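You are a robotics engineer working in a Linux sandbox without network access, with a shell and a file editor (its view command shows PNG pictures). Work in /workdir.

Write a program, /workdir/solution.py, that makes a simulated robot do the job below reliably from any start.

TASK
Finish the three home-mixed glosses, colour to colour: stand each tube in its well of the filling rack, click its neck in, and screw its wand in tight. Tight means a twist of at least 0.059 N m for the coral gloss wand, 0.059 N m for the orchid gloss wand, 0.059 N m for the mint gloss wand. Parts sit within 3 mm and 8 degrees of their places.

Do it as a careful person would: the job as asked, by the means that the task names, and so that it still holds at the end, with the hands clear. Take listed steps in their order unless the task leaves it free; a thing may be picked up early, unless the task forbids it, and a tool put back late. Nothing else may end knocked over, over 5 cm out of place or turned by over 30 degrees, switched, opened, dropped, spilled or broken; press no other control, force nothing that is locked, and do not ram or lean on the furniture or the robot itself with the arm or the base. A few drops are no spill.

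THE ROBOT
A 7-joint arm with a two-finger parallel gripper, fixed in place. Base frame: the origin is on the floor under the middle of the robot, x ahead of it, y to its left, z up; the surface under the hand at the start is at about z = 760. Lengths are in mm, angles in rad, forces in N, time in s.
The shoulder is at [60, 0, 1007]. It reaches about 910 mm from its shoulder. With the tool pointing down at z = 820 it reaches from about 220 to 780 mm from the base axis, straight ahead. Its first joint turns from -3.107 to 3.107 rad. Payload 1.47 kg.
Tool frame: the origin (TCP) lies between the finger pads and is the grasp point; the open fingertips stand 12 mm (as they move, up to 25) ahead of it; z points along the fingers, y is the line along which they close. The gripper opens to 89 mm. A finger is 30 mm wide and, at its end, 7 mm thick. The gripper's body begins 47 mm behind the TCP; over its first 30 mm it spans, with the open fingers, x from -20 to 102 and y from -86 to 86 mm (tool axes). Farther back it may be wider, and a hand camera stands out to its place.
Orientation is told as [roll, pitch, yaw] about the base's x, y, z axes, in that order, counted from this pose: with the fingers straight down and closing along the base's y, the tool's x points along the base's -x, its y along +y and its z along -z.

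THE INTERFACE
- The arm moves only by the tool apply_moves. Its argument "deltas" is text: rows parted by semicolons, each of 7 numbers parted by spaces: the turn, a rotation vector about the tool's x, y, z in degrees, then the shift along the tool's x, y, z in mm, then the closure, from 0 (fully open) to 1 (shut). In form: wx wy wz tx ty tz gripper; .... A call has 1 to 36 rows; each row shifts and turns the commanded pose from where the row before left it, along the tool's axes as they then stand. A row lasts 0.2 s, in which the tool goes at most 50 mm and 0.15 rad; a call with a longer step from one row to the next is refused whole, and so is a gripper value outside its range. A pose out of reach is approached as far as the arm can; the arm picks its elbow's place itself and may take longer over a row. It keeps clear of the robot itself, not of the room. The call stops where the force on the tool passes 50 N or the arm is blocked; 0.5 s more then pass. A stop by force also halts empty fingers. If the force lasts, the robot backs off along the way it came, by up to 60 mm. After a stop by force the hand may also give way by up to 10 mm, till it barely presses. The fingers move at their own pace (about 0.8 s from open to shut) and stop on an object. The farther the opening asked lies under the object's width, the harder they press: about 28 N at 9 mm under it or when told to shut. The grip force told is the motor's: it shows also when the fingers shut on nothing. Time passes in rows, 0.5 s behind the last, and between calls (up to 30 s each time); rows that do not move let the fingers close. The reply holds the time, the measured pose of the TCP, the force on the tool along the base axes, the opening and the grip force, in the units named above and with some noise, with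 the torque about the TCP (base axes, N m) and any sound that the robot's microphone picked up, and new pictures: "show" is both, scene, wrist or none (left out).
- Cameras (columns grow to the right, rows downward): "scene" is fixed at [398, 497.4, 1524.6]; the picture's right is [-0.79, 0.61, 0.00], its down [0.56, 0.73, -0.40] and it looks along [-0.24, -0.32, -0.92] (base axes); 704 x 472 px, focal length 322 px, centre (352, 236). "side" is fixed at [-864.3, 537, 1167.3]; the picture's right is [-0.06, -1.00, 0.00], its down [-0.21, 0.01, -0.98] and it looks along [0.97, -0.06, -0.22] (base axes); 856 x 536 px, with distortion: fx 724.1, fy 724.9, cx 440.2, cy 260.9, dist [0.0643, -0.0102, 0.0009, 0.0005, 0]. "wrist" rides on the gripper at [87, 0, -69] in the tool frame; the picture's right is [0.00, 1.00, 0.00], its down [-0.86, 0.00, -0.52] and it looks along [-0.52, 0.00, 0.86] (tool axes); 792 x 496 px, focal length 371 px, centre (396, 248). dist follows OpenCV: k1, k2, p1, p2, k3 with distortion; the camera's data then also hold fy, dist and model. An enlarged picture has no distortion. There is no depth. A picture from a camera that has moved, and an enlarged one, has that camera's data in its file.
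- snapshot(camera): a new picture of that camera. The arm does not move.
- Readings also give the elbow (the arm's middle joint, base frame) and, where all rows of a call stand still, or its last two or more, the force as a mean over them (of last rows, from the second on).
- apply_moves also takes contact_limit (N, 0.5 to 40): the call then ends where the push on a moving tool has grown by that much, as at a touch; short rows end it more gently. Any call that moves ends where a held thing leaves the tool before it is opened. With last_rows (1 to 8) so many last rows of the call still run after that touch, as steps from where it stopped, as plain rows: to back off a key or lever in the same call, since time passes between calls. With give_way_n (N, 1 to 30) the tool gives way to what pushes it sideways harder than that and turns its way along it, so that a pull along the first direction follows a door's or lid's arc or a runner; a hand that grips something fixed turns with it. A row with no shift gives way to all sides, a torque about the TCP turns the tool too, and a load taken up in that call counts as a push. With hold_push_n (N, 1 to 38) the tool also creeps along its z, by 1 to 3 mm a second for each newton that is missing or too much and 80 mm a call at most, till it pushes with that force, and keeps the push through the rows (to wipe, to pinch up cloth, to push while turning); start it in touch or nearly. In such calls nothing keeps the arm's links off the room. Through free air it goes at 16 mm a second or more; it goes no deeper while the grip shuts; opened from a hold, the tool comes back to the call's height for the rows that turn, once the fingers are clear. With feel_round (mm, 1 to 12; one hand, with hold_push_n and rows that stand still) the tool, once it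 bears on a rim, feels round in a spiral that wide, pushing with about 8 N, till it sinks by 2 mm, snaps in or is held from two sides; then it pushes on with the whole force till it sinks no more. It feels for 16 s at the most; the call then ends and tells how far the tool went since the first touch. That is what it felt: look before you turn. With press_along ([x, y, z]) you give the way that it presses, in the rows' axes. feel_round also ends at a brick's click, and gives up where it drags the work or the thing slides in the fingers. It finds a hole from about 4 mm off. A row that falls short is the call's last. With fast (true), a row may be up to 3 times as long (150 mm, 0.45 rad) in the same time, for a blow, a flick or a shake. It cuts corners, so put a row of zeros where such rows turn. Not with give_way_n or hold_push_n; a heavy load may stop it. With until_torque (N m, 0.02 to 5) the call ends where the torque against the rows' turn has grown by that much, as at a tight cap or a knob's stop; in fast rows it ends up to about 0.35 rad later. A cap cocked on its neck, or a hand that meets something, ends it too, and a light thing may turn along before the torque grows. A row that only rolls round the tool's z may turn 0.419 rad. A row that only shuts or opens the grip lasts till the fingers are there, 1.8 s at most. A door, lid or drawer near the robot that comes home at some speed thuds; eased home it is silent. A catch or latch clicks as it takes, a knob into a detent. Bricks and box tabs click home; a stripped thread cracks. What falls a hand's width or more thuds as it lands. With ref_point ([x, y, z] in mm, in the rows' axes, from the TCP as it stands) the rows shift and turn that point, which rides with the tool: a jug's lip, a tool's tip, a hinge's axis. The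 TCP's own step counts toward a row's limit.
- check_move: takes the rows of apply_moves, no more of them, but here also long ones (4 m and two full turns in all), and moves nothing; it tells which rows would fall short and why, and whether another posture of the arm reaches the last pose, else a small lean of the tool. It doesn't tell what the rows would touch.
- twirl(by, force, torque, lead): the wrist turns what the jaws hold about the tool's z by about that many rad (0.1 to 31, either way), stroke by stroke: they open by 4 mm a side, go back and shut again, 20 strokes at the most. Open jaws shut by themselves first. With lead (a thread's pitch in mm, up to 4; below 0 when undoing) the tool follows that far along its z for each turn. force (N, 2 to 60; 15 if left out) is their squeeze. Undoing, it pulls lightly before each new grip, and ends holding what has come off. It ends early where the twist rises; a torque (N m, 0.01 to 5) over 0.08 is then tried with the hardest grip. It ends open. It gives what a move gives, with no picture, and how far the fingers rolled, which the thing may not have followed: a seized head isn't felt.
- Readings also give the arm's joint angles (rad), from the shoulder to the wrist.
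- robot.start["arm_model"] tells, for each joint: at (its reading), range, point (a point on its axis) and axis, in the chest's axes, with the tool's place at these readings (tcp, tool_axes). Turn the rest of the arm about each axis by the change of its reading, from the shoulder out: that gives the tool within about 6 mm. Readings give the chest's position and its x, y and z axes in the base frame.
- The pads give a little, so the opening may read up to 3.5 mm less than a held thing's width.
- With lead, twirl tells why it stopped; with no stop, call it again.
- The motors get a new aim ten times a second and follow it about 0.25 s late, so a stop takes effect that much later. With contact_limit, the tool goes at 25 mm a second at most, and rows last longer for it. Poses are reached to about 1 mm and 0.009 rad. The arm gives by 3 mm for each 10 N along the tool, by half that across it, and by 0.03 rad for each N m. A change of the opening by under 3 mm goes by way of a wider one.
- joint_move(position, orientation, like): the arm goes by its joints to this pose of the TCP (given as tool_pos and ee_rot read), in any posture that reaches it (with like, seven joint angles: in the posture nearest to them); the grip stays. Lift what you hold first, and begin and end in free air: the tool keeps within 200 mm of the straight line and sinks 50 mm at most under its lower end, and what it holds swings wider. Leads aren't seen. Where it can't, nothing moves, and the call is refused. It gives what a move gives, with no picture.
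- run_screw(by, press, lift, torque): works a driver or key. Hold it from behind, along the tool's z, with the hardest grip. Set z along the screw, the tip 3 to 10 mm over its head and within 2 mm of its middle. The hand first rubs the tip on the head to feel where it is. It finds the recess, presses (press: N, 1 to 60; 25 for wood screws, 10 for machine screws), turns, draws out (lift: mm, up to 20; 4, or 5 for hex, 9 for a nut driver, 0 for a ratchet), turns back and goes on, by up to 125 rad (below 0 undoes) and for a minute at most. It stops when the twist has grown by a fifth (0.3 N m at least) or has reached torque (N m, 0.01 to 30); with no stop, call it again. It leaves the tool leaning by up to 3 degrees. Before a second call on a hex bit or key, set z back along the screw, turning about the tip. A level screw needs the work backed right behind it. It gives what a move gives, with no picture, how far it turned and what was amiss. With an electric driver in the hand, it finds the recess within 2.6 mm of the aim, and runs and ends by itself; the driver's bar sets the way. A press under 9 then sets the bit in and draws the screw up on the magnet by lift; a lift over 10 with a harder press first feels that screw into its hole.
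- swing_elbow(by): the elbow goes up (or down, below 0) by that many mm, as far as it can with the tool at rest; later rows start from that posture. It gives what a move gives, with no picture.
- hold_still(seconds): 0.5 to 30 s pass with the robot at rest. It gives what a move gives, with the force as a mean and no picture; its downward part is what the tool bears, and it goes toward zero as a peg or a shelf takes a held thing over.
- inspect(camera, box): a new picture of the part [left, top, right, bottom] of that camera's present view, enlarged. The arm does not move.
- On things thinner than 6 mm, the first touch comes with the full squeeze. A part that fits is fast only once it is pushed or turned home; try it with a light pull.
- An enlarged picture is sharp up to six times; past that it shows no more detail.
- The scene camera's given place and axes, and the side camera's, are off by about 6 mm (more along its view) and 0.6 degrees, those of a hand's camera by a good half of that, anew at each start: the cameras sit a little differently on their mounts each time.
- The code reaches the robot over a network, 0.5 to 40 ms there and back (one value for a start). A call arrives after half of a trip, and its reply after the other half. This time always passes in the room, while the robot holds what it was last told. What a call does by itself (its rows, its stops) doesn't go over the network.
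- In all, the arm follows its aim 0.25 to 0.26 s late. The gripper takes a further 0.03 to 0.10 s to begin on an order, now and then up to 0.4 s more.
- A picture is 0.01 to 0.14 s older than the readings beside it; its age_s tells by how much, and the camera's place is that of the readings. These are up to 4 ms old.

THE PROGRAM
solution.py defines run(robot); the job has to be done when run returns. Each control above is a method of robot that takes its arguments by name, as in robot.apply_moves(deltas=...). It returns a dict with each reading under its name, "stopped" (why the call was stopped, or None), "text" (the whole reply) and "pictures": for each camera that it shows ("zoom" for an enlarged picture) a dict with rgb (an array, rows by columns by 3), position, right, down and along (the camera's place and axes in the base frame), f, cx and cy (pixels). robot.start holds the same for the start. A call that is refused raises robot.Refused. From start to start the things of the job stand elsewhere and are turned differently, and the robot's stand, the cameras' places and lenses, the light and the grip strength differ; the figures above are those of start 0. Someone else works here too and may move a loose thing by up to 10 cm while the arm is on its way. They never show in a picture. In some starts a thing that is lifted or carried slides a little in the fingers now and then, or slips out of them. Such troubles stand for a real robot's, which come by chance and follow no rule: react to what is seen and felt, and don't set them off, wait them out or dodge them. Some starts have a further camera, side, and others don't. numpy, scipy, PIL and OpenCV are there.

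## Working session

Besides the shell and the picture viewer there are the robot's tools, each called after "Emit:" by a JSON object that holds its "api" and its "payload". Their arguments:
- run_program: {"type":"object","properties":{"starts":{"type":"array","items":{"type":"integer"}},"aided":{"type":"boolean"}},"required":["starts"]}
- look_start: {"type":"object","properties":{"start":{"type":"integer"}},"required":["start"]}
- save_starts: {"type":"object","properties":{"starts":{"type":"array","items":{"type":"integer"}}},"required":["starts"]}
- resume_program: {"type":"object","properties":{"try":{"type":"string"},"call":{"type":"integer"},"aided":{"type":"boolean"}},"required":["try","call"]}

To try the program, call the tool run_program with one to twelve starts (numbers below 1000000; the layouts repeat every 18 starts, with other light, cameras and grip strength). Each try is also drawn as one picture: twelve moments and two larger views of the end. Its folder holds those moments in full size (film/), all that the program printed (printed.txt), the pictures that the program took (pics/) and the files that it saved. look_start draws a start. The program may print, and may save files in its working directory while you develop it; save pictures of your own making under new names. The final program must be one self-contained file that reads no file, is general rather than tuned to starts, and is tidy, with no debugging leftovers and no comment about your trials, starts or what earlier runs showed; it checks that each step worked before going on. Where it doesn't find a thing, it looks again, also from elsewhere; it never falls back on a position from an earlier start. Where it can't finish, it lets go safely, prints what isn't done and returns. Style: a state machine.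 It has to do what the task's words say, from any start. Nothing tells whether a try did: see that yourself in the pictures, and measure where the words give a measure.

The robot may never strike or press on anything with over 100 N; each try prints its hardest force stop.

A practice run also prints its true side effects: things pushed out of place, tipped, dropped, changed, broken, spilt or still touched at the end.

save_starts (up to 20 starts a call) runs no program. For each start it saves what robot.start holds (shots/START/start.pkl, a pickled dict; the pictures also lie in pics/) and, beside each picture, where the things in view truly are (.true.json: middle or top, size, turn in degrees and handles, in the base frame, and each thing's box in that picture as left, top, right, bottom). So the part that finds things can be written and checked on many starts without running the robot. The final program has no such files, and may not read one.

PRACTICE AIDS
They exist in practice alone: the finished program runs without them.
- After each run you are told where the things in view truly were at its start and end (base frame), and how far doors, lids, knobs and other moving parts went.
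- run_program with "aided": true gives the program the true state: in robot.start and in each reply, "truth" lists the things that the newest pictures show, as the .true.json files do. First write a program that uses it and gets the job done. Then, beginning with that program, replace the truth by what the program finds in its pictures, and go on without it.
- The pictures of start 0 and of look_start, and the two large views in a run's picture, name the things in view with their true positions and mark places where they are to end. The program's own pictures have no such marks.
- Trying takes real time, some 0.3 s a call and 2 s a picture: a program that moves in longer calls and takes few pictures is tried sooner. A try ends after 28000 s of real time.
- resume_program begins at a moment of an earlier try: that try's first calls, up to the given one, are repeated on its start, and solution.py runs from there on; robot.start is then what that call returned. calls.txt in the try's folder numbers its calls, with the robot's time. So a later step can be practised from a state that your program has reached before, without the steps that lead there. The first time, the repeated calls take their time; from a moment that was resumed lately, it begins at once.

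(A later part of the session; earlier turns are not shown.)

```bash
cd /workdir; ls runs | tail -8; ls -la runs/020_start2 | head -20; head -c 6000 runs/020_start2/log.txt | cut -c1-260
```

```text
017_start3
018_start1
018_start16
018_start6
019_start16
019_start2
020_start2
021_start16
total 12328
drwxr-xr-x  4 agent agent    4096 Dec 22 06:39 .
drwxr-xr-x 41 agent agent    4096 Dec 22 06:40 ..
-rw-r--r--  1 agent agent   18813 Jan  1  1970 calls.txt
drwxr-xr-x  2 agent agent    4096 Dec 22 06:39 film
-rw-r--r--  1 agent agent 1193933 Jan  1  1970 film.png
-rw-r--r--  1 agent agent 4250694 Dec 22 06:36 log.txt
drwxr-xr-x  2 agent agent    4096 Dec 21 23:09 pics
-rw-r--r--  1 agent agent 7048741 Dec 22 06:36 printed.txt
-rw-r--r--  1 agent agent   79391 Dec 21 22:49 solution.py
choose t 1442.5 # 1
locate_wand_mint t 1442.5 # 1
regroup_wand_mint t 1442.5 # 2
choose_wand_mint t 1443.3 # 3
locate_wand_mint t 1443.3 # 3
regroup_wand_mint t 1443.3 # 4
choose_wand_mint t 1444.1 # 5
locate_wand_mint t 1444.1 # 5
regroup_wand_mint t 1444.1 # 6
choose_wand_mint t 1444.9 # 7
locate_wand_mint t 1444.9 # 7
regroup_wand_mint t 1444.9 # 8
choose_wand_mint t 1445.7 # 9
locate_wand_mint t 1445.7 # 9
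regroup_wand_mint t 1445.7 # 10
choose_wand_mint t 1446.5 # 11
locate_wand_mint t 1446.5 # 11
regroup_wand_mint t 1446.5 # 12
choose_wand_mint t 1447.3 # 13
locate_wand_mint t 1447.3 # 13
regroup_wand_mint t 1447.3 # 14
choose_wand_mint t 1448.1 # 15
locate_wand_mint t 1448.1 # 15
regroup_wand_mint t 1448.1 # 16
choose_wand_mint t 1448.9 # 17
locate_wand_mint t 1448.9 # 17
regroup_wand_mint t 1448.9 # 18
choose_wand_mint t 1449.7 # 19
locate_wand_mint t 1449.7 # 19
regroup_wand_mint t 1449.7 # 20
choose_wand_mint t 1450.5 # 21
locate_wand_mint t 1450.5 # 21
regroup_wand_mint t 1450.5 # 22
choose_wand_mint t 1451.3 # 23
locate_wand_mint t 1451.3 # 23
regroup_wand_mint t 1451.3 # 24
choose_wand_mint t 1452.1 # 25
locate_wand_mint t 1452.1 # 25
regroup_wand_mint t 1452.1 # 26
choose_wand_mint t 1452.9 # 27
park t 1452.9 # 27
regroup t 1452.9 # 27
choose t 1453.6 # 28
park t 1453.6 # 28
regroup t 1453.6 # 28
choose t 1454.3 # 29
park t 1454.3 # 29
regroup t 1454.3 # 29
park t 1454.3 # 29
regroup t 1454.3 # 29
park t 1454.3 # 29
regroup t 1454.3 # 29
park t 1454.3 # 29
regroup t 1454.3 # 29
park t 1454.3 # 29
regroup t 1454.3 # 29
park t 1454.3 # 29
regroup t 1454.3 # 29
park t 1454.3 # 29
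regroup t 1454.3 # 29
park t 1454.3 # 29
regroup t 1454.3 # 29
park t 1454.3 # 29
regroup t 1454.3 # 29
park t 1454.3 # 29
regroup t 1454.3 # 29
park t 1454.3 # 29
regroup t 1454.3 # 29
park t 1454.3 # 29
regroup t 1454.3 # 29
park t 1454.3 # 29
regroup t 1454.3 # 29
park t 1454.3 # 29
regroup t 1454.3 # 29
park t 1454.3 # 29
regroup t 1454.3 # 29
park t 1454.3 # 29
regroup t 1454.3 # 29
park t 1454.3 # 29
regroup t 1454.3 # 29
park t 1454.3 # 29
regroup t 1454.3 # 29
park t 1454.3 # 29
regroup t 1454.3 # 29
park t 1454.3 # 29
regroup t 1454.3 # 29
park t 1454.3 # 29
regroup t 1454.3 # 29
park t 1454.3 # 29
regroup t 1454.3 # 29
park t 1454.3 # 29
regroup t 1454.3 # 29
park t 1454.3 # 29
regroup t 1454.3 # 29
park t 1454.3 # 29
regroup t 1454.3 # 29
park t 1454.3 # 29
regroup t 1454.3 # 29
park t 1454.3 # 29
regroup t 1454.3 # 29
park t 1454.3 # 29
regroup t 1454.3 # 29
park t 1454.3 # 29
regroup t 1454.3 # 29
park t 1454.3 # 29
regroup t 1454.3 # 29
park t 1454.3 # 29
regroup t 1454.3 # 29
park t 1454.3 # 29
regroup t 1454.3 # 29
park t 1454.3 # 29
regroup t 1454.3 # 29
park t 1454.3 # 29
regroup t 1454.3 # 29
park t 1454.3 # 29
regroup t 1454.3 # 29
park t 1454.3 # 29
regroup t 1454.3 # 29
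park t 1454.3 # 29
regroup t 1454.3 # 29
park t 1454.3 # 29
regroup t 1454.3 # 29
park t 1454.3 # 29
regroup t 1454.3 # 29
park t 1454.3 # 29
regroup t 1454.3 # 29
park t 1454.3 # 29
regroup t 1454.3 # 29
park t 1454.3 # 29
regroup t 1454.3 # 29
park t 1454.3 # 29
regroup t 1454.3 # 29
park t 1454.3 # 29
regroup t 1454.3 # 29
park t 1454.3 # 29
regroup t 1454.3 # 29
park t 1454.3 # 29
regroup t 1454.3 # 29
park t 1454.3 # 29
regroup t 1454.3 # 29
park t 1454.3 # 29
regroup t 1454.3 # 29
park t 1454.3 # 29
regroup t 1454.3 # 29
park t 1454.3 # 29
regroup t 1454.3 # 29
park t 1454.3 # 29
regroup t 1454.3 # 29
park t 1454.3 # 29
regroup t 1454.3 # 29
park t 1454.3 # 29
regroup t 1454.3 # 29
park t 1454.3 # 29
regroup t 1454.3 # 29
park t 1454.3 # 29
regroup t 1454.3 # 29
park t 1454.3 # 29
regroup t 1454.3 # 29
park t 1454.3 # 29
regroup t 1454.3 # 29
park t 1454.3 # 29
regroup t 1454.3 # 29
park t 1454.3 # 29
regroup t 1454.3 # 29
park t 1454.3 # 29
regroup t 1454.3 # 29
park t 1454.3 # 29
regroup t 1454.3 # 29
park t 1454.3 # 29
regroup t 1454.3 # 29
park t 1454.3 # 29
regroup t 1454.3 # 29
park t 1454.3 # 29
regroup t 1454.3 # 29
park t 1454.3 # 29
regroup t 1454.3 # 29
park t 1454.3 # 29
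regroup t 1454.3 # 29
park t 1454.3 # 29
regroup t 1454.3 # 29
park t 1454.3 # 29
regroup t 1454.3 # 29
park t 1454.3 # 29
regroup t 1454.3 # 29
park t 1454.3 # 29
regroup t 1454.3 # 29
park t 1454.3 # 29
regroup t 1454.3 # 29
park t 1454.3 # 29
regroup t 1454.3 # 29
park t 1454.3 # 29
regroup t 1454.3 # 29
park t 1454.3 # 29
regroup t 1454.3 # 29
park t 1454.3 # 29
regroup t 1454.3 # 29
park t 1454.3 # 29
regroup t 1454.3 # 29
park t 1454.3 # 29
regroup t 1454.3 # 29
park t 1454.3 # 29
regroup t 1454.3 # 29
park t 1454.3 # 29
regroup t 1454.3 # 29
park t 1454.3 # 29
regroup t 1454.3 # 29
park t 1454.3 # 29
regroup t 1454.3 # 29
park t 1454.3 # 29
regroup t 1454.3 # 29
park t 1454.3 # 29
regroup t 1454.3 # 29
park t 1454.3 # 29
regroup t 1454.3 # 29
park t 1454.3 # 29
regroup t 1454.3 # 29
park t 1454.3 # 29
regroup t 1454.3 # 29
park t 1454.3 # 29
regroup t 1454.3 # 29
park t 1454.3 # 29
regroup t 1454.3 # 29
park t 1454.3 # 29
regroup t 1454.3 # 29
park t 1454.3 # 29
regroup t 1454.3 # 29
park t 1454.3 # 29
regroup t 1454.3 # 29
park t 1454.3 # 29
regroup t 1454.3 # 29
park t 1454.3 # 29
regroup t 1454.3 # 29
park t 1454.3 # 29
regroup t 1454.3 # 29
park t 1454.3 # 29
regroup t 1454.3 # 29
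park t 1454.3 # 29
regroup t 1454.3 # 29
park t 1454.3 # 29
regroup t 1454.3 # 29
park t 1454.3 # 29
regroup t 1454.3 # 29
park t 1454.3 # 29
regroup t 1454.3 # 29
park t 1454.3 # 29
regroup t 1454.3 # 29
park t 1454.3 # 29
regroup t 1454.3 # 29
park t 1454.3 # 29
regroup t 1454.3 # 29
park t 1454.3 # 29
regroup t 1454.3 # 29
park t 1454.3 # 29
regroup t 1454.3 # 29
park t 1454.3 # 29
regroup t 1454.3 # 29
park t 1454.3 # 29
regroup t 1454.3 # 29
park t 1454.3 # 29
regroup t 1454.3 # 29
park t 1454.3 # 29
regroup t 1454.3 # 29
park t 1454.3 # 29
regroup t 1454.3 # 29
park t 1454.3 # 29
regroup t 1454.3 # 29
park t 1454.3 # 29
regroup t 1454.3 # 29
park t 1454.3 # 29
regroup t 1454.3 # 29
park t 1454.3 # 29
regroup t 1454.3 # 29
park t 1454.3 
```

```bash
cd /workdir; wc -l dev/p_*.py; cat dev/p_head.py dev/p_arm.py
```

```text
  245 dev/p_arm.py
   51 dev/p_head.py
  481 dev/p_job.py
  271 dev/p_plan.py
  148 dev/p_solid.py
   69 dev/p_stray.py
  102 dev/p_things.py
  180 dev/p_view.py
 1547 total
"""Finish three lip glosses: tube into its well, neck clicked in, wand screwed tight.

Lengths are in mm, angles in rad, forces in N. Places are in the base frame unless noted.
"""
import contextlib
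import itertools
from dataclasses import dataclass, field
from enum import Enum, auto
from typing import NamedTuple

import cv2
import numpy as np
from scipy.optimize import least_squares
from scipy.spatial.transform import Rotation

UP = np.array([0.0, 0.0, 1.0])
DEG = np.pi / 180

# The middle and half width of each colour's hue, in degrees.
HUES = {"coral": (10.0, 8.0), "orchid": (285.0, 20.0), "mint": (152.0, 25.0)}


class Setback(Exception):
    """A step did not work out; the state machine looks again and retries."""


class Impasse(Setback):
    """A setback that a retry is unlikely to mend."""


def turn(axis, angle):
    return Rotation.from_euler(axis, angle).as_matrix()


def wrap(angle, period=2 * np.pi):
    return (angle + period / 2) % period - period / 2


def at_height(point, z):
    return np.array([point[0], point[1], z], float)


def ring(radius, count):
    angles = np.arange(count) * 2 * np.pi / count
    return radius * np.c_[np.cos(angles), np.sin(angles), np.zeros(count)]


def lattice(xs, ys, zs, spacing):
    """Points that fill a box, given by its extent along each axis."""
    marks = [np.linspace(low, high, int(np.ceil((high - low) / spacing)) + 1) for low, high in (xs, ys, zs)]
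    return np.array(list(itertools.product(*marks)))


# ---------------------------------------------------------------- The robot

TOOL_DOWN = np.diag([-1.0, 1.0, -1.0])
CAMERA_PLACE = np.array([86.65, 0.0, -69.3])
CAMERA_AXES = Rotation.from_euler("zy", [90, -31.13], degrees=True).as_matrix()
FINGER_REACH, FULL_OPENING, OPEN_WIDTH = 24.5, 89.0, 38.0

# The room that the hand takes up, in the tool frame, between OPEN_WIDTH and its grip on a part.
HALF_HAND = np.vstack([
    lattice((-15, 15), (11, 26), (-19, FINGER_REACH), 8),  # pad
    lattice((-8, 8), (26, 33), (-19, 16), 8),              # back of the finger
    lattice((-15, 15), (11, 39), (-47, -19), 15),          # knuckle
    lattice((-7, 7), (39, 50), (-36, -25), 6),             # outer link, lower end
    lattice((-7, 7), (50, 72), (-70, -34), 12),            # outer link
    lattice((-27, 27), (0, 53), (-100, -47), 18),          # palm
    lattice((-42, 42), (0, 54), (-250, -100), 22),         # wrist
    lattice((-60, -35), (0, 18), (-126, -85), 18),         # housing on the back
    lattice((75, 112), (0, 15), (-103, -64), 15)])         # camera
HAND = np.vstack([HALF_HAND, HALF_HAND * [1, -1, 1]])


def tool_axes(yaw, lean=0.0):
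    """Fingers down, turned by yaw, then leant about the closing line, towards the camera's side."""
    return turn("z", yaw) @ TOOL_DOWN @ turn("y", lean)


class Stance(NamedTuple):
    """A pose of the tool with its closing line level."""
    place: np.ndarray
    yaw: float
    lean: float

    @property
    def axes(self):
        return tool_axes(self.yaw, self.lean)

    def raised(self, by):
        return self._replace(place=self.place + by * UP)

    def resembles(self, other):
        return (np.linalg.norm(self.place - other.place) < 8
                and np.hypot(self.yaw - other.yaw, self.lean - other.lean) < 10 * DEG)

    def towards(self, other, share):
        return Stance(*(mine + share * (theirs - mine) for mine, theirs in zip(self, other)))

    def steps_to(self, other, step, swing=0.12):
        """Evenly spaced stances up to the other one, at most step and swing apart."""
        count = 1 + int(max(np.linalg.norm(other.place - self.place) / step,
                            np.hypot(other.yaw - self.yaw, other.lean - self.lean) / swing))
        return [self.towards(other, k / count) for k in range(1, count + 1)]


class Arm:
    """Moves the tool between stances and tracks the commanded pose."""

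    SHOULDER = np.array([60.0, 0.0, 1007.0])
    WRIST_BACK, WRIST_OFFSET, LONGEST_STRETCH = 247.0, 76.0, 630.0

    def __init__(self, robot):
        self.robot = robot
        self.reading = robot.start
        self.closure = 0.0
        self.sounds = ""
        self.adopt_measured_pose()

    @property
    def stance(self):
        return Stance(self.place, self.yaw, self.lean)

    @property
    def measured_place(self):
        return np.array(self.reading["tool_pos"], float)

    @property
    def measured_axes(self):
        return turn("xyz", self.reading["ee_rot"]) @ TOOL_DOWN

    @property
    def holds_a_part(self):
        """Whether the shut fingers are held apart by a part's body, or by a wand's stem."""
        return self.closure == 1.0 and (18 < self.reading["opening"] < 25 or 0.8 < self.reading["opening"] < 6)

    @property
    def contorted(self):
        joints = self.reading["joint angles"]
        return abs(joints[2]) > 0.6 or abs(joints[4]) > 2.0 or joints[5] < 0

    def adopt_measured_pose(self):
        self.place, self.axes = self.measured_place, self.measured_axes
        joints = self.reading["joint angles"]
        winding = joints[0] + joints[2] * np.cos(joints[1]) - joints[6] - np.pi
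        self.yaw = winding + wrap(np.arctan2(-self.axes[0, 1], self.axes[1, 1]) - winding)
        self.lean = np.arctan2(self.axes[2, 0], -self.axes[2, 2])

    def blend_in_measured_pose(self, share=0.35):
        self.place = self.place + share * (self.measured_place - self.place)
        error = Rotation.from_matrix(self.axes.T @ self.measured_axes).as_rotvec()
        self.axes = self.axes @ Rotation.from_rotvec(share * error).as_matrix()

    def bearing(self, point):
        return np.arctan2(point[1] - self.SHOULDER[1], point[0] - self.SHOULDER[0])

    def easy_yaw(self, point, yaw=None, period=2 * np.pi):
        """The yaw (or its equivalent) that keeps the last joint nearest to its middle."""
        middle = self.bearing(point) - np.pi
        return middle if yaw is None else middle + wrap(yaw - middle, period)

    def front_yaw(self, pose):
        """The yaw that is square to a pose and has the camera on the far side."""
        return self.easy_yaw(pose.top, pose.yaw - np.pi / 2, np.pi)

    def reaches(self, stance):
        """A quick estimate: within reach, and clear of the wrist's limits and of its straight posture."""
        along = stance.axes[:, 2]
        wrist = stance.place - self.WRIST_BACK * along - self.SHOULDER
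        axial = wrist @ along
        radial = np.linalg.norm(wrist - axial * along) - self.WRIST_OFFSET
        outward, sideways, _ = along @ turn("z", self.bearing(stance.place))
        return (175 < np.hypot(axial, radial) < self.LONGEST_STRETCH and outward < max(0.45, 0.8 * abs(sideways))
                and abs(stance.yaw - self.easy_yaw(stance.place)) < 135 * DEG)

    def rows_through(self, stances):
        """The rows that lead through these stances."""
        rows, place, axes = [], self.place, self.axes
        for stance in stances:
            spin = Rotation.from_matrix(axes.T @ stance.axes).as_rotvec(degrees=True)
            rows.append([*spin, *(axes.T @ (stance.place - place)), self.closure])
            place, axes = stance.place, stance.axes
        return rows

    @staticmethod
    def as_text(rows):
        return "; ".join(" ".join(f"{value:.4f}" for value in row) for row in rows)

    def can_follow(self, route):
        """Asks the robot whether it can go through these stances."""
        stances = [s for a, b in zip([self.stance] + route, route) for s in a.steps_to(b, 1000, 2.0)]
        return "fall short" not in self.robot.check_move(deltas=self.as_text(self.rows_through(stances)))["text"]

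    def send(self, rows, **options):
        """Runs the rows; True if all of them ran."""
        for first in range(0, len(rows), 36):
            self.reading = self.robot.apply_moves(deltas=self.as_text(rows[first:first + 36]), **options)
            self.sounds += str(self.reading.get("heard") or "")
            if self.reading["stopped"] or "out of reach" in self.reading["text"]:
                return False
        return True

    def still_rows(self, count):
        return [[0.0] * 6 + [self.closure]] * count

    def move(self, place, yaw=None, lean=None, step=40.0, settle=1, **options):
        """A straight move; True if it went all the way."""
        start = self.stance
        end = Stance(np.array(place, float), self.yaw if yaw is None else yaw, self.lean if lean is None else lean)
        squaring = int(Rotation.from_matrix(self.axes.T @ start.axes).magnitude() > 0.025)
        rows = self.rows_through([start] * squaring + start.steps_to(end, step))
        guarded = "contact_limit" in options
        if self.send(rows + self.still_rows(0 if guarded else settle), **options):
            (self.place, self.yaw, self.lean), self.axes = end, end.axes
            if settle and np.linalg.norm(self.reading["ft_force"]) < 2:
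                self.blend_in_measured_pose()
            return True
        if guarded and "changed by as much" in str(self.reading["stopped"]):
            line = (end.place - start.place) / np.linalg.norm(end.place - start.place)
            self.place = self.place + line * ((self.measured_place - self.place) @ line)
        else:
            self.adopt_measured_pose()
        return False

    def go(self, place, yaw=None, lean=None, **options):
        """A move through free air, which has to arrive."""
        if not self.move(place, yaw, lean, **options):
            raise Setback(f"the move stopped short ({self.reading['stopped'] or 'out of reach'})")

    def follow(self, route, step=40.0):
        for stance in route:
            self.go(*stance, step=step, settle=2 if stance is route[-1] else 0)

    def straighten(self, height):
        """Goes by the joints to the plain posture with the elbow up, from and to free air at this height."""
        bearing = float(self.bearing(self.place))
        place = at_height(self.SHOULDER + 560 * turn("z", bearing)[:, 0], height)
        self.move(at_height(self.place, max(self.place[2], height - 60)), settle=0)
        self.move(place, settle=0)
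        with contextlib.suppress(self.robot.Refused):
            self.reading = self.robot.joint_move(position=place.tolist(), orientation=[0, 0, wrap(bearing - np.pi)],
                                                 like=[bearing, 0.22, 0, 1.62, 0, 1.3, 0])
        self.adopt_measured_pose()

    def set_opening(self, width):
        self.closure = float(np.clip(1 - width / FULL_OPENING, 0, 1))
        self.send(self.still_rows(1))

    def press(self, force):
        """Pushes straight down with this force, giving way to the sides."""
        down = [round(float(value), 4) for value in self.axes.T @ -UP]
        self.send(self.still_rows(10), hold_push_n=force, press_along=down, give_way_n=1)
        self.adopt_measured_pose()

    def wipe(self, shift, force):
        """Moves by a level shift while the fingertips push with this force."""
        self.send(self.still_rows(3) + [[0, 0, 0, *(self.axes.T @ shift / 15), self.closure]] * 15 + self.still_rows(4),
                  hold_push_n=force)
        self.adopt_measured_pose()

    def twirl(self, **options):
        self.reading = self.robot.twirl(**options)
        self.adopt_measured_pose()

    def mean_twist(self, readings=8):
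        return np.mean([self.robot.hold_still(seconds=0.5)["moment"][2] for _ in range(readings)])


class Eye:
    """Takes pictures with the hand camera."""

    OVERHEAD_LEAN, AIM_SLOPE = 22.6 * DEG, -0.15

    def __init__(self, robot, arm):
        self.robot, self.arm = robot, arm
        self.mount = np.zeros(6)
        self.frame = robot.start["pictures"]["wrist"]

    def look(self, point=None, radius=None):
        """A picture of the whole view, or an enlarged one of all within radius of a point."""
        self.arm.reading = self.robot.hold_still(seconds=0.5)
        if radius is None:
            picture = self.robot.snapshot(camera="wrist")["pictures"]["wrist"]
        else:
            whole = View(self.frame, self.arm.measured_place, self.arm.measured_axes, self.mount)
            limits = np.array(whole.rgb.shape[1::-1])
            half = limits / 2 * min(1.0, 2 * radius * whole.scale_at(point) / limits[1])
            middle = np.clip(whole.project(point), half, limits - half)
            box = [int(value) for value in (*(middle - half), *(middle + half))]
            picture = self.robot.inspect(camera="wrist", box=box)["pictures"]["zoom"]
        return View(picture, self.arm.measured_place, self.arm.measured_axes, self.mount)

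    def vantage(self, point, yaw, lean, distance):
        """The stance from which the point is seen at this distance, clear of the fingers."""
        ray = CAMERA_AXES @ np.array([0, self.AIM_SLOPE, 1]) / np.hypot(self.AIM_SLOPE, 1)
        return Stance(point - tool_axes(yaw, lean) @ (CAMERA_PLACE + self.mount[:3] + distance * ray), yaw, lean)
```

```bash
cd /workdir; cat dev/p_job.py
```

```text
# ---------------------------------------------------------------- The job

class State(Enum):
    SURVEY = auto()
    CALIBRATE = auto()
    CHOOSE = auto()
    LOCATE = auto()
    SEARCH = auto()
    PLAN = auto()
    DRAG = auto()
    GRASP = auto()
    CARRY = auto()
    SET_DOWN = auto()
    INSERT = auto()
    CHECK = auto()
    CLICK = auto()
    SCREW = auto()
    REGROUP = auto()
    PARK = auto()
    END = auto()


class Job:
    """The state machine. Each state is the method of its name and returns the next state."""

    MOST_SETBACKS = 12
    # Turn and lean of the tool in degrees, distance, and shift along the rack.
    CALIBRATION_VIEWS = ((90, 22, 280, 0), (0, 24, 260, 0), (0, 24, 260, -130), (0, 24, 260, 130), (0, -3, 240, 0),
                         (-55, 40, 260, 0), (-90, -15, 290, 0), (-90, 25, 280, 0))
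    # Turn and lean of the tool in degrees, for the slanted views of a stray part.
    SLANTED_VIEWS = ((90, -8), (-90, -8), (0, -8), (70, 48), (-70, 48), (45, 5), (-45, 5))
    # Where a part is tried in turn, about the middle of its mouth.
    FEELING_ROUND = np.vstack([np.zeros((1, 3)), ring(1.2, 6), ring(2.4, 9)])

    def __init__(self, robot):
        self.robot = robot
        self.arm = Arm(robot)
        self.eye = Eye(robot, self.arm)
        self.scene = Scene()
        self.first_views = []    # of the table as it was found
        self.first_things = []   # the things of the job as they then stood
        self.failed_setups = 0
        self.part = None         # the one being worked on
        self.held = None         # its placement in the tool frame
        self.grip = self.goal = None
        self.may_seat = False    # whether the grip is known well enough to seat the part

    def run(self):
        state = State.SURVEY
        while state is not State.END:
            try:
                state = getattr(self, state.name.lower())()
            except (Setback, self.robot.Refused) as setback:
                print(f"{state.name.lower()}, {self.part or 'setting up'}: {setback}")
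                self.count_setback(4 if isinstance(setback, Impasse) else 1)
                state = State.REGROUP

    def count_setback(self, weight=1):
        """Gives whether the part is still worth a try."""
        if self.part is None:
            self.failed_setups += 1
            return self.failed_setups < 3
        self.part.setbacks += weight
        return self.part.setbacks <= self.MOST_SETBACKS

    # Moving and looking.

    def route_to(self, stance):
        shape = HAND if self.held is None else np.vstack([HAND, self.held.at(self.part.kind.hull)])
        return self.scene.skyline(self.held and self.part).route(self.arm.stance, stance, shape)

    def travel(self, stance):
        self.arm.follow(self.route_to(stance))

    def look_from(self, point, yaw, distance, radius=None, lean=Eye.OVERHEAD_LEAN, aside=0.0):
        """A view of a point, aimed aside of it, from farther off if things are in the way; None if out of reach."""
        skyline = self.scene.skyline(self.held and self.part)
        stances = (self.eye.vantage(point + aside, yaw, lean, distance + more) for more in range(0, 200, 10))
        stance = next((s for s in stances if skyline.clearance(s) > 15), None)
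        if stance is None or not self.arm.reaches(stance) or not self.arm.can_follow(self.route_to(stance)):
            return None
        self.travel(stance)
        return self.eye.look(point, radius)

    def look_at(self, point, yaw, distance, radius, leans, farthest):
        """The first view of a point that the arm reaches, with the aim drawn back by farthest at most, or None."""
        outward = turn("z", self.arm.bearing(point))[:, 0]
        for back, lean in itertools.product(range(0, farthest + 1, 25), leans):
            view = self.look_from(point, yaw, distance, radius, lean, -back * outward)
            if view:
                return view
        return None

    def look_down(self, point, yaw, distance, radius=None):
        """A view of a point from above, or as near to that as the arm reaches."""
        view = self.look_at(point, yaw, distance, radius, np.linspace(Eye.OVERHEAD_LEAN, -12 * DEG, 5), 125)
        if view is None:
            raise Impasse("the camera cannot be brought over the place")
        return view

    def find_fixture(self, fixture, radius=120):
        """Looks down on a fixture and notes its pose; gives the view, or None if it is not there."""
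        guess = self.scene.poses[fixture]
        for distance, reach in ((260, 15), (260 + 2 * radius, radius), (260, 15)):
            view = self.look_down(guess.top, self.arm.front_yaw(guess), distance, 95 if reach == 15 else None)
            pose, score = scan(view, fixture.outlines, guess, reach, reach * 0.4 * DEG)
            if score > 0.6:
                guess, agreement = fit(view, fixture.outlines, pose, (4.0, 3.0, 2.0))
                if reach == 15 and agreement > 0.5:
                    self.scene.put(fixture, guess)
                    return view
        return None

    def require_rack(self):
        """From over the rack, with a part in hand: makes sure that a side and an end of it are where they were."""
        rack, stance = self.scene.poses[RACK], self.arm.stance
        trace = Trace.follow(self.eye.look(), [RACK_RIM], rack, 3.0)
        normals = trace.normals[np.abs(trace.misses(rack)) < 1.5, :2]
        if np.maximum((normals > 0).sum(axis=0), (normals < 0).sum(axis=0)).min() > 10:
            return
        if not self.find_fixture(RACK) or np.abs(self.scene.poses[RACK].at(WELLS) - rack.at(WELLS)).max() > 1.5:
            raise Setback("the rack has been moved")
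        self.travel(stance)

    def see_upright(self, pose, radius=8):
        """Looks straight down on the part, which should stand near a pose; gives its pose or None."""
        kind = self.part.kind
        view = self.look_down(pose.top, self.arm.front_yaw(pose), 180, 45)
        outlines = kind.outlines(self.part.colour)
        rough, _ = scan(view, outlines, pose, radius, 0 if kind.is_round else 15 * DEG, cell=1.0)
        seen, agreement = fit(view, outlines, rough, (2.0, 1.5))
        return seen if agreement > 0.6 else None

    def see_seated(self):
        """The part's pose if it stands in its mouth, else None."""
        seat = self.scene.seat(self.part)
        pose = self.see_upright(seat, 12)
        return pose if pose and np.linalg.norm(pose.top - seat.top) < self.part.kind.play else None

    def see_stray(self, point):
        """Looks from several sides at what lies near a point; gives its placement if it is the part."""
        part, known, yaw = self.part, self.scene.lookalikes(self.part), self.arm.easy_yaw(point)
        views = [self.look_down(point, yaw, 220, 70)]
        for point in patches(views[0], part.colour, known, point)[:1]:
            span = [views[0].on_plane(views[0].project(point), self.scene.table + z) for z in (5, 100)]
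            for swing, lean in self.SLANTED_VIEWS:
                view = len(views) < 4 and self.look_at(point, yaw + swing * DEG, 200, 60, [lean * DEG], 75)
                views += [view] if view else []
            if len(views) > 2:
                placement, score = find_placement(views, part.kind, part.colour, known, span)
                if score > 0.27 and placement.at(part.kind.middle)[2] > self.scene.table + 3:
                    return placement
        return None

    def see_held(self):
        """Measures the part in the fingers, in case it has slid."""
        arm, kind = self.arm, self.part.kind
        expected = self.held.carried(arm.measured_place, arm.measured_axes)
        view = self.eye.look(expected.at(0.8 * kind.middle), 14 + 0.3 * kind.length)
        pivot = expected.local(arm.measured_place + 15 * arm.measured_axes[:, 2])
        _, staying = settle([view], kind.prisms, expected, pivot, [0.25, 0.3, 0.3, 0.003, 0.004, 0.005], draws=600)
        lower = Placement(expected.top - 3 * UP, expected.axes)
        swivel = 0.035 if abs(arm.lean) < 20 * DEG else 0.003  # a leaning hand sees the part end-on
        seen, sliding = settle([view], kind.prisms, lower, pivot, [0.6, 0.3, 5.0, 0.003, swivel, 0.005])
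        if sliding > staying + 0.04 and np.linalg.norm(seen.at(kind.middle) - expected.at(kind.middle)) > 1.5:
            self.held = squared_up(seen.seen_from(view.tool_place, view.tool_axes), pivot)

    def touch_top(self, pose, force=3):
        """Sets the shut fingertips on the part's top; gives how far over this pose they bear."""
        arm, over = self.arm, pose.top + (FINGER_REACH + 14) * UP
        self.travel(Stance(over, self.arm.front_yaw(pose), 0.0))
        arm.set_opening(0)
        arm.move(over - 22 * UP, step=2, contact_limit=force)
        excess = arm.measured_place[2] + 0.3 * arm.reading["ft_force"][2] - FINGER_REACH - pose.top[2]
        arm.go(over, settle=0)
        arm.set_opening(OPEN_WIDTH)
        return excess

    def reach_round(self, stance):
        """Lowers the open fingers round the part."""
        arm = self.arm
        if not arm.move(*stance, step=8, contact_limit=4):
            if arm.measured_place[2] > stance.place[2] + 3:
                self.part.blocked.append(stance)
                raise Setback("the fingers met something on the way down")
            arm.go(arm.place + UP)
        arm.send(arm.still_rows(1))

    def twist_borne(self, stance, width):
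        """Turns a light grip on the wand until the pads slide on it; gives the twist that it then bears."""
        arm = self.arm
        arm.set_opening(OPEN_WIDTH)
        arm.go(*stance, settle=2)
        rest = arm.mean_twist()
        arm.set_opening(width)
        arm.move(arm.place, stance.yaw - 20 * DEG)
        return arm.mean_twist() - rest

    def require_hold(self):
        if not self.arm.holds_a_part:
            raise Setback("it is not between the fingers")

    def let_go(self):
        self.arm.set_opening(OPEN_WIDTH)
        self.held = None
        self.arm.go(self.arm.place + Planner.HOVER * UP, step=15, settle=0)

    def note(self, placement, holder):
        self.part.placement, self.part.holder = placement, holder

    # The states.

    def survey(self):
        """Sweeps the camera over the table until the rack, the board and the block are found."""
        arm, scene, start = self.arm, self.scene, self.arm.bearing(self.arm.place)
        spots = [(start + k * 30 * DEG, reach) for reach in (590, 470, 690) for k in range(-4, 5)]
        scores, found = dict.fromkeys((RACK, BOARD, BLOCK), 0.7), {}
        while spots and min(scores.values()) < 0.85:
            middle = np.mean([arm.bearing(pose.top) for pose in found.values()] or [start])
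            spots.sort(key=lambda s: abs(s[0] - middle) + 0.1 * abs(s[0]) + abs(s[1] - 590) / 110)
            bearing, reach = spots.pop(0)
            point = at_height(Arm.SHOULDER + reach * turn("z", bearing)[:, 0], scene.table)
            view = abs(bearing) < 150 * DEG and self.look_from(point, bearing - np.pi, 490)
            if view:
                self.first_views.append(view)
                for fixture in [f for f in scores if scores[f] < 0.92]:
                    guess = Pose(point + fixture.size[2] * UP, 0.0)
                    pose, score = scan(view, fixture.outlines, guess, 330, np.pi, cell=3.0, turn_step=4 * DEG)
                    if score > scores[fixture]:
                        found[fixture], scores[fixture] = pose, score
        if len(found) < 3:
            raise Setback("the rack, the tube board or the wand block is not to be seen")
        scene.poses = found
        return State.CALIBRATE

    def calibrate(self):
        """Finds the camera's true seat from views of the rack's labels, and which colour is where."""
        scene, rack, views = self.scene, self.scene.poses[RACK], []
        for swing, lean, distance, aside in self.CALIBRATION_VIEWS:
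            view = self.look_from(rack.at(LABELS[1]), self.arm.front_yaw(rack) + swing * DEG, distance,
                                  105 if swing else 85, lean * DEG, rack.at([aside, 0, 0]) - rack.top)
            views += [view] if view else []
        if len(views) < 5:
            raise Setback("the camera cannot be brought round the rack")
        mount, rack, agreement = calibrate(views, LABEL_OUTLINES, rack)
        if agreement < 0.6:
            raise Setback("the views of the rack do not agree")
        self.eye.mount, scene.poses[RACK], scene.table = mount, rack, rack.top[2] - RACK.size[2]
        scene.slots = colours_at(views[1], rack.at(LABELS))
        for view in self.first_views:
            view.remount(mount)
        parts = []
        for fixture in (BLOCK, BOARD):
            scene.poses[fixture].top[2] = scene.table + fixture.size[2]
            view = self.find_fixture(fixture)
            if view is None:
                raise Setback(f"the {fixture.name} is gone")
            pose = scene.poses[fixture]
            for kind in [k for k in KINDS if k.fixture is fixture]:
                for colour, slot in colours_at(view, pose.at(kind.homes) + kind.body.top * UP).items():
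                    home = kind.homes[slot]
                    parts.append(Part(kind, colour, home, Placement.upright(Pose(pose.at(home), pose.yaw)), fixture))
        scene.parts = sorted(parts, key=lambda part: KINDS.index(part.kind))
        self.first_things = scene.things()
        return State.CHOOSE

    def choose(self):
        """Takes the next part: all tubes, then all necks, then all wands."""
        waiting = [part for part in self.scene.parts if not part.done]
        given_up = {part.colour for part in waiting if part.setbacks > self.MOST_SETBACKS}
        self.part = next((part for part in waiting if part.colour not in given_up), None)
        if self.part is None:
            return State.PARK
        if self.arm.contorted:
            self.arm.straighten(self.scene.table + 260)
        return State.LOCATE

    def locate(self):
        """Looks for the part in its holder, which may have been moved, and in its seat."""
        part, scene = self.part, self.scene
        if part.handled and self.find_fixture(RACK) and self.see_seated():
            return State.CHECK
        pose = self.see_upright(scene.home(part))
        if pose is None and self.find_fixture(part.kind.fixture):
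            pose = self.see_upright(scene.home(part))
        if pose is None:
            return State.SEARCH
        self.note(Placement.upright(pose), part.kind.fixture)
        return State.PLAN

    def search(self):
        """Looks round the part's last place for new patches of its colour, and at each of them closely."""
        part, scene = self.part, self.scene
        last, known = at_height(part.placement.top, scene.table + 25), scene.lookalikes(part)
        ruled_out = [point for view in self.first_views for point in patches(view, part.colour, self.first_things, last)]
        for spot in [last, *(last + ring(200, 6))]:
            view = self.look_at(spot, self.arm.easy_yaw(spot), 380, None, [Eye.OVERHEAD_LEAN, 0.0], 100)
            for point in patches(view, part.colour, known, last)[:3] if view else []:
                if all(np.linalg.norm(point - other) > 20 for other in ruled_out):
                    ruled_out.append(point)
                    placement = self.see_stray(point)
                    if placement:
                        return self.take_up(placement)
        raise Impasse("it is not to be seen")

    def take_up(self, placement):
        """Notes where a stray part has been found; gives the state with which to go on."""
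        seat = self.scene.seat(self.part)
        if np.linalg.norm(placement.top - seat.top) < self.part.kind.play and self.see_seated():
            return State.CHECK
        if placement.tilt < 5 * DEG:
            placement = Placement.upright(self.see_upright(placement.pose, 3) or placement.pose)
        self.note(placement, None)
        return State.PLAN

    def look_again(self, point):
        """After the part has been shifted to near a point; gives the state with which to go on."""
        if not self.count_setback():
            return State.CHOOSE
        placement = self.see_stray(point)
        return self.take_up(placement) if placement else State.SEARCH

    def plan(self):
        planner = Planner(self.arm, self.scene, self.part)
        if self.held:
            plan = planner.from_the_hand(self.held, self.may_seat and self.part.setbacks <= self.MOST_SETBACKS)
        else:
            if self.arm.contorted and self.part.holder is None:
                self.arm.straighten(self.scene.table + 260)
            plan = planner.from_the_table()
        if plan is None and self.held:
            raise Impasse("the hand finds nowhere to put it")
        if plan is None:
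            return State.DRAG
        self.grip, self.goal = plan
        return State.CARRY if self.held else State.GRASP

    def drag(self):
        """Draws a part that lies too near something to be gripped into the open, under the shut fingertips."""
        arm, part = self.arm, self.part
        stroke = Planner(arm, self.scene, part).stroke()
        if stroke is None:
            raise Impasse("the hand finds no way to move it")
        start, end = stroke
        self.travel(start.raised(12))
        arm.set_opening(0)
        arm.move(start.place - 4 * UP, step=2, contact_limit=2)
        arm.wipe(end.place - start.place, 3)
        arm.go(arm.place + 20 * UP, step=4, settle=0)
        arm.set_opening(OPEN_WIDTH)
        return self.look_again(part.placement.at(part.kind.body.middle) + (end.place - start.place) / 2)

    def grasp(self):
        arm, part = self.arm, self.part
        arm.set_opening(OPEN_WIDTH)
        self.travel(self.grip.stance.raised(Planner.HOVER))
        self.reach_round(self.grip.stance)
        reached = part.placement.seen_from(arm.measured_place, arm.measured_axes)
        arm.set_opening(0)
        self.require_hold()
        self.held, self.may_seat = squared_up(reached, -np.mean(part.kind.waist) * UP), self.goal.is_seat
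        part.holder, part.handled = None, True
        return State.CARRY

    def carry(self):
        arm, planner = self.arm, Planner(self.arm, self.scene, self.part)
        arm.follow(planner.way_to_goal(Grip(arm.stance, self.held), self.goal), step=20)
        self.require_hold()
        return State.INSERT if self.goal.is_seat else State.SET_DOWN

    def set_down(self):
        """Puts the part on the table, to take it anew."""
        arm, part = self.arm, self.part
        arm.move(self.goal.stance(part.kind, self.held).place - 5 * UP, step=2, contact_limit=2)
        self.note(self.goal.placement(part.kind), None)
        self.let_go()
        return self.look_again(part.placement.at(part.kind.body.middle))

    def insert(self):
        """Lowers the part into its mouth, feeling round for it if it catches."""
        arm, scene, part, kind = self.arm, self.scene, self.part, self.part.kind
        self.require_rack()
        self.see_held()
        seat = scene.seat(part)
        seated = self.goal._replace(middle=seat.at(kind.middle)).stance(kind, self.held)
        arm.sounds, height = "", seated.place[2] + kind.sink
        for aside in self.FEELING_ROUND:
            arm.go(at_height(seated.place + aside, height + 4), seated.yaw, seated.lean, step=10, settle=2)
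            self.require_hold()
            arm.move(seated.place + aside - 5 * UP, step=3, contact_limit=3)
            if kind is not WAND and "snap" not in arm.sounds and arm.measured_place[2] > seated.place[2] + 1.5:
                arm.press(8)
            height = arm.measured_place[2]
            if "snap" in arm.sounds or height < seated.place[2] + kind.slack:
                break
        if "snap" not in arm.sounds and height > seated.place[2] + max(kind.slack, kind.sink / 5):
            self.may_seat = False
            arm.go(seated.place + (kind.sink + 12) * UP, step=10)
            raise Setback("it does not go in")
        self.note(Placement.upright(seat), RACK)
        self.let_go()
        return State.CHECK

    def check(self):
        """Makes sure that the part stands in its mouth, and a tube on the floor of its well."""
        part, pose = self.part, self.see_seated()
        if pose is None:
            raise Setback("it does not stand in its place")
        if part.kind is WAND:
            return State.SCREW
        self.note(Placement.upright(pose), RACK)
        return State.CLICK if part.kind is NECK else self.judge_height(5)

    def click(self):
        """Presses the neck home, unless it has been heard to snap in."""
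        heard, self.arm.sounds = self.arm.sounds, ""
        return self.judge_height(3 if "snap" in heard else 25)

    def judge_height(self, force):
        """Bears on the part's top; it is done if that is at the right height, else it is to be taken anew."""
        pose = self.part.placement.pose
        excess = self.touch_top(pose, force)
        if excess < -2:
            raise Setback("it is not where it was seen")
        if excess > 1.3:
            self.note(Placement.upright(Pose(pose.top + excess * UP, pose.yaw)), None)
            return State.PLAN if self.count_setback() else State.CHOOSE
        self.part.done = True
        return State.CHOOSE

    def screw(self):
        """Turns the wand home, then measures the twist that it withstands and feels its height."""
        arm, part, seat = self.arm, self.part, self.scene.seat(self.part)
        stance = Stance(seat.top, self.arm.front_yaw(seat), 0.0)
        tight = Pose(seat.top - THREAD_TRAVEL * UP, seat.yaw)
        self.travel(stance.raised(Planner.HOVER + 5))
        self.reach_round(stance)
        arm.set_opening(0)
        self.require_hold()
        arm.twirl(by=22, lead=THREAD_LEAD, torque=1.3 * TIGHT_TWIST)
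        holds = any(self.twist_borne(stance._replace(place=tight.top), width) > 1.4 * TIGHT_TWIST for width in (15, 11))
        self.let_go()
        excess = self.touch_top(tight)
        if holds and excess > 1.2:
            self.travel(stance.raised(Planner.HOVER + 5))
            self.reach_round(stance)
            arm.twirl(by=-7, lead=-THREAD_LEAD)
            self.let_go()
            raise Setback("it has jammed short of its end, and has been undone")
        if not holds or abs(excess) > 1.2:
            raise Setback("it is not tight")
        self.note(Placement.upright(tight), RACK)
        part.done = True
        return State.CHOOSE

    def regroup(self):
        """After a setback: goes on with what is held, or frees the hand and looks again."""
        arm, part = self.arm, self.part
        if part is None:
            return State.SURVEY if self.failed_setups < 3 else State.PARK
        if self.held and arm.holds_a_part:
            if part.setbacks <= self.MOST_SETBACKS + 2:
                return State.PLAN
            arm.move(at_height(arm.place, self.scene.table), step=5, contact_limit=2)
        if self.held:
            self.note(Placement(at_height(arm.place, self.scene.table), np.eye(3)), None)
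        self.held = None
        arm.set_opening(OPEN_WIDTH)
        return State.CHOOSE

    def park(self):
        self.arm.move(at_height(self.arm.place, max(self.arm.place[2], self.scene.table + 230)))
        left = [str(part) for part in self.scene.parts if not part.done] if self.scene.parts else ["all parts"]
        print("Not done: " + ", ".join(left) if left else "All three glosses are finished.")
        return State.END


def run(robot):
    Job(robot).run()
```

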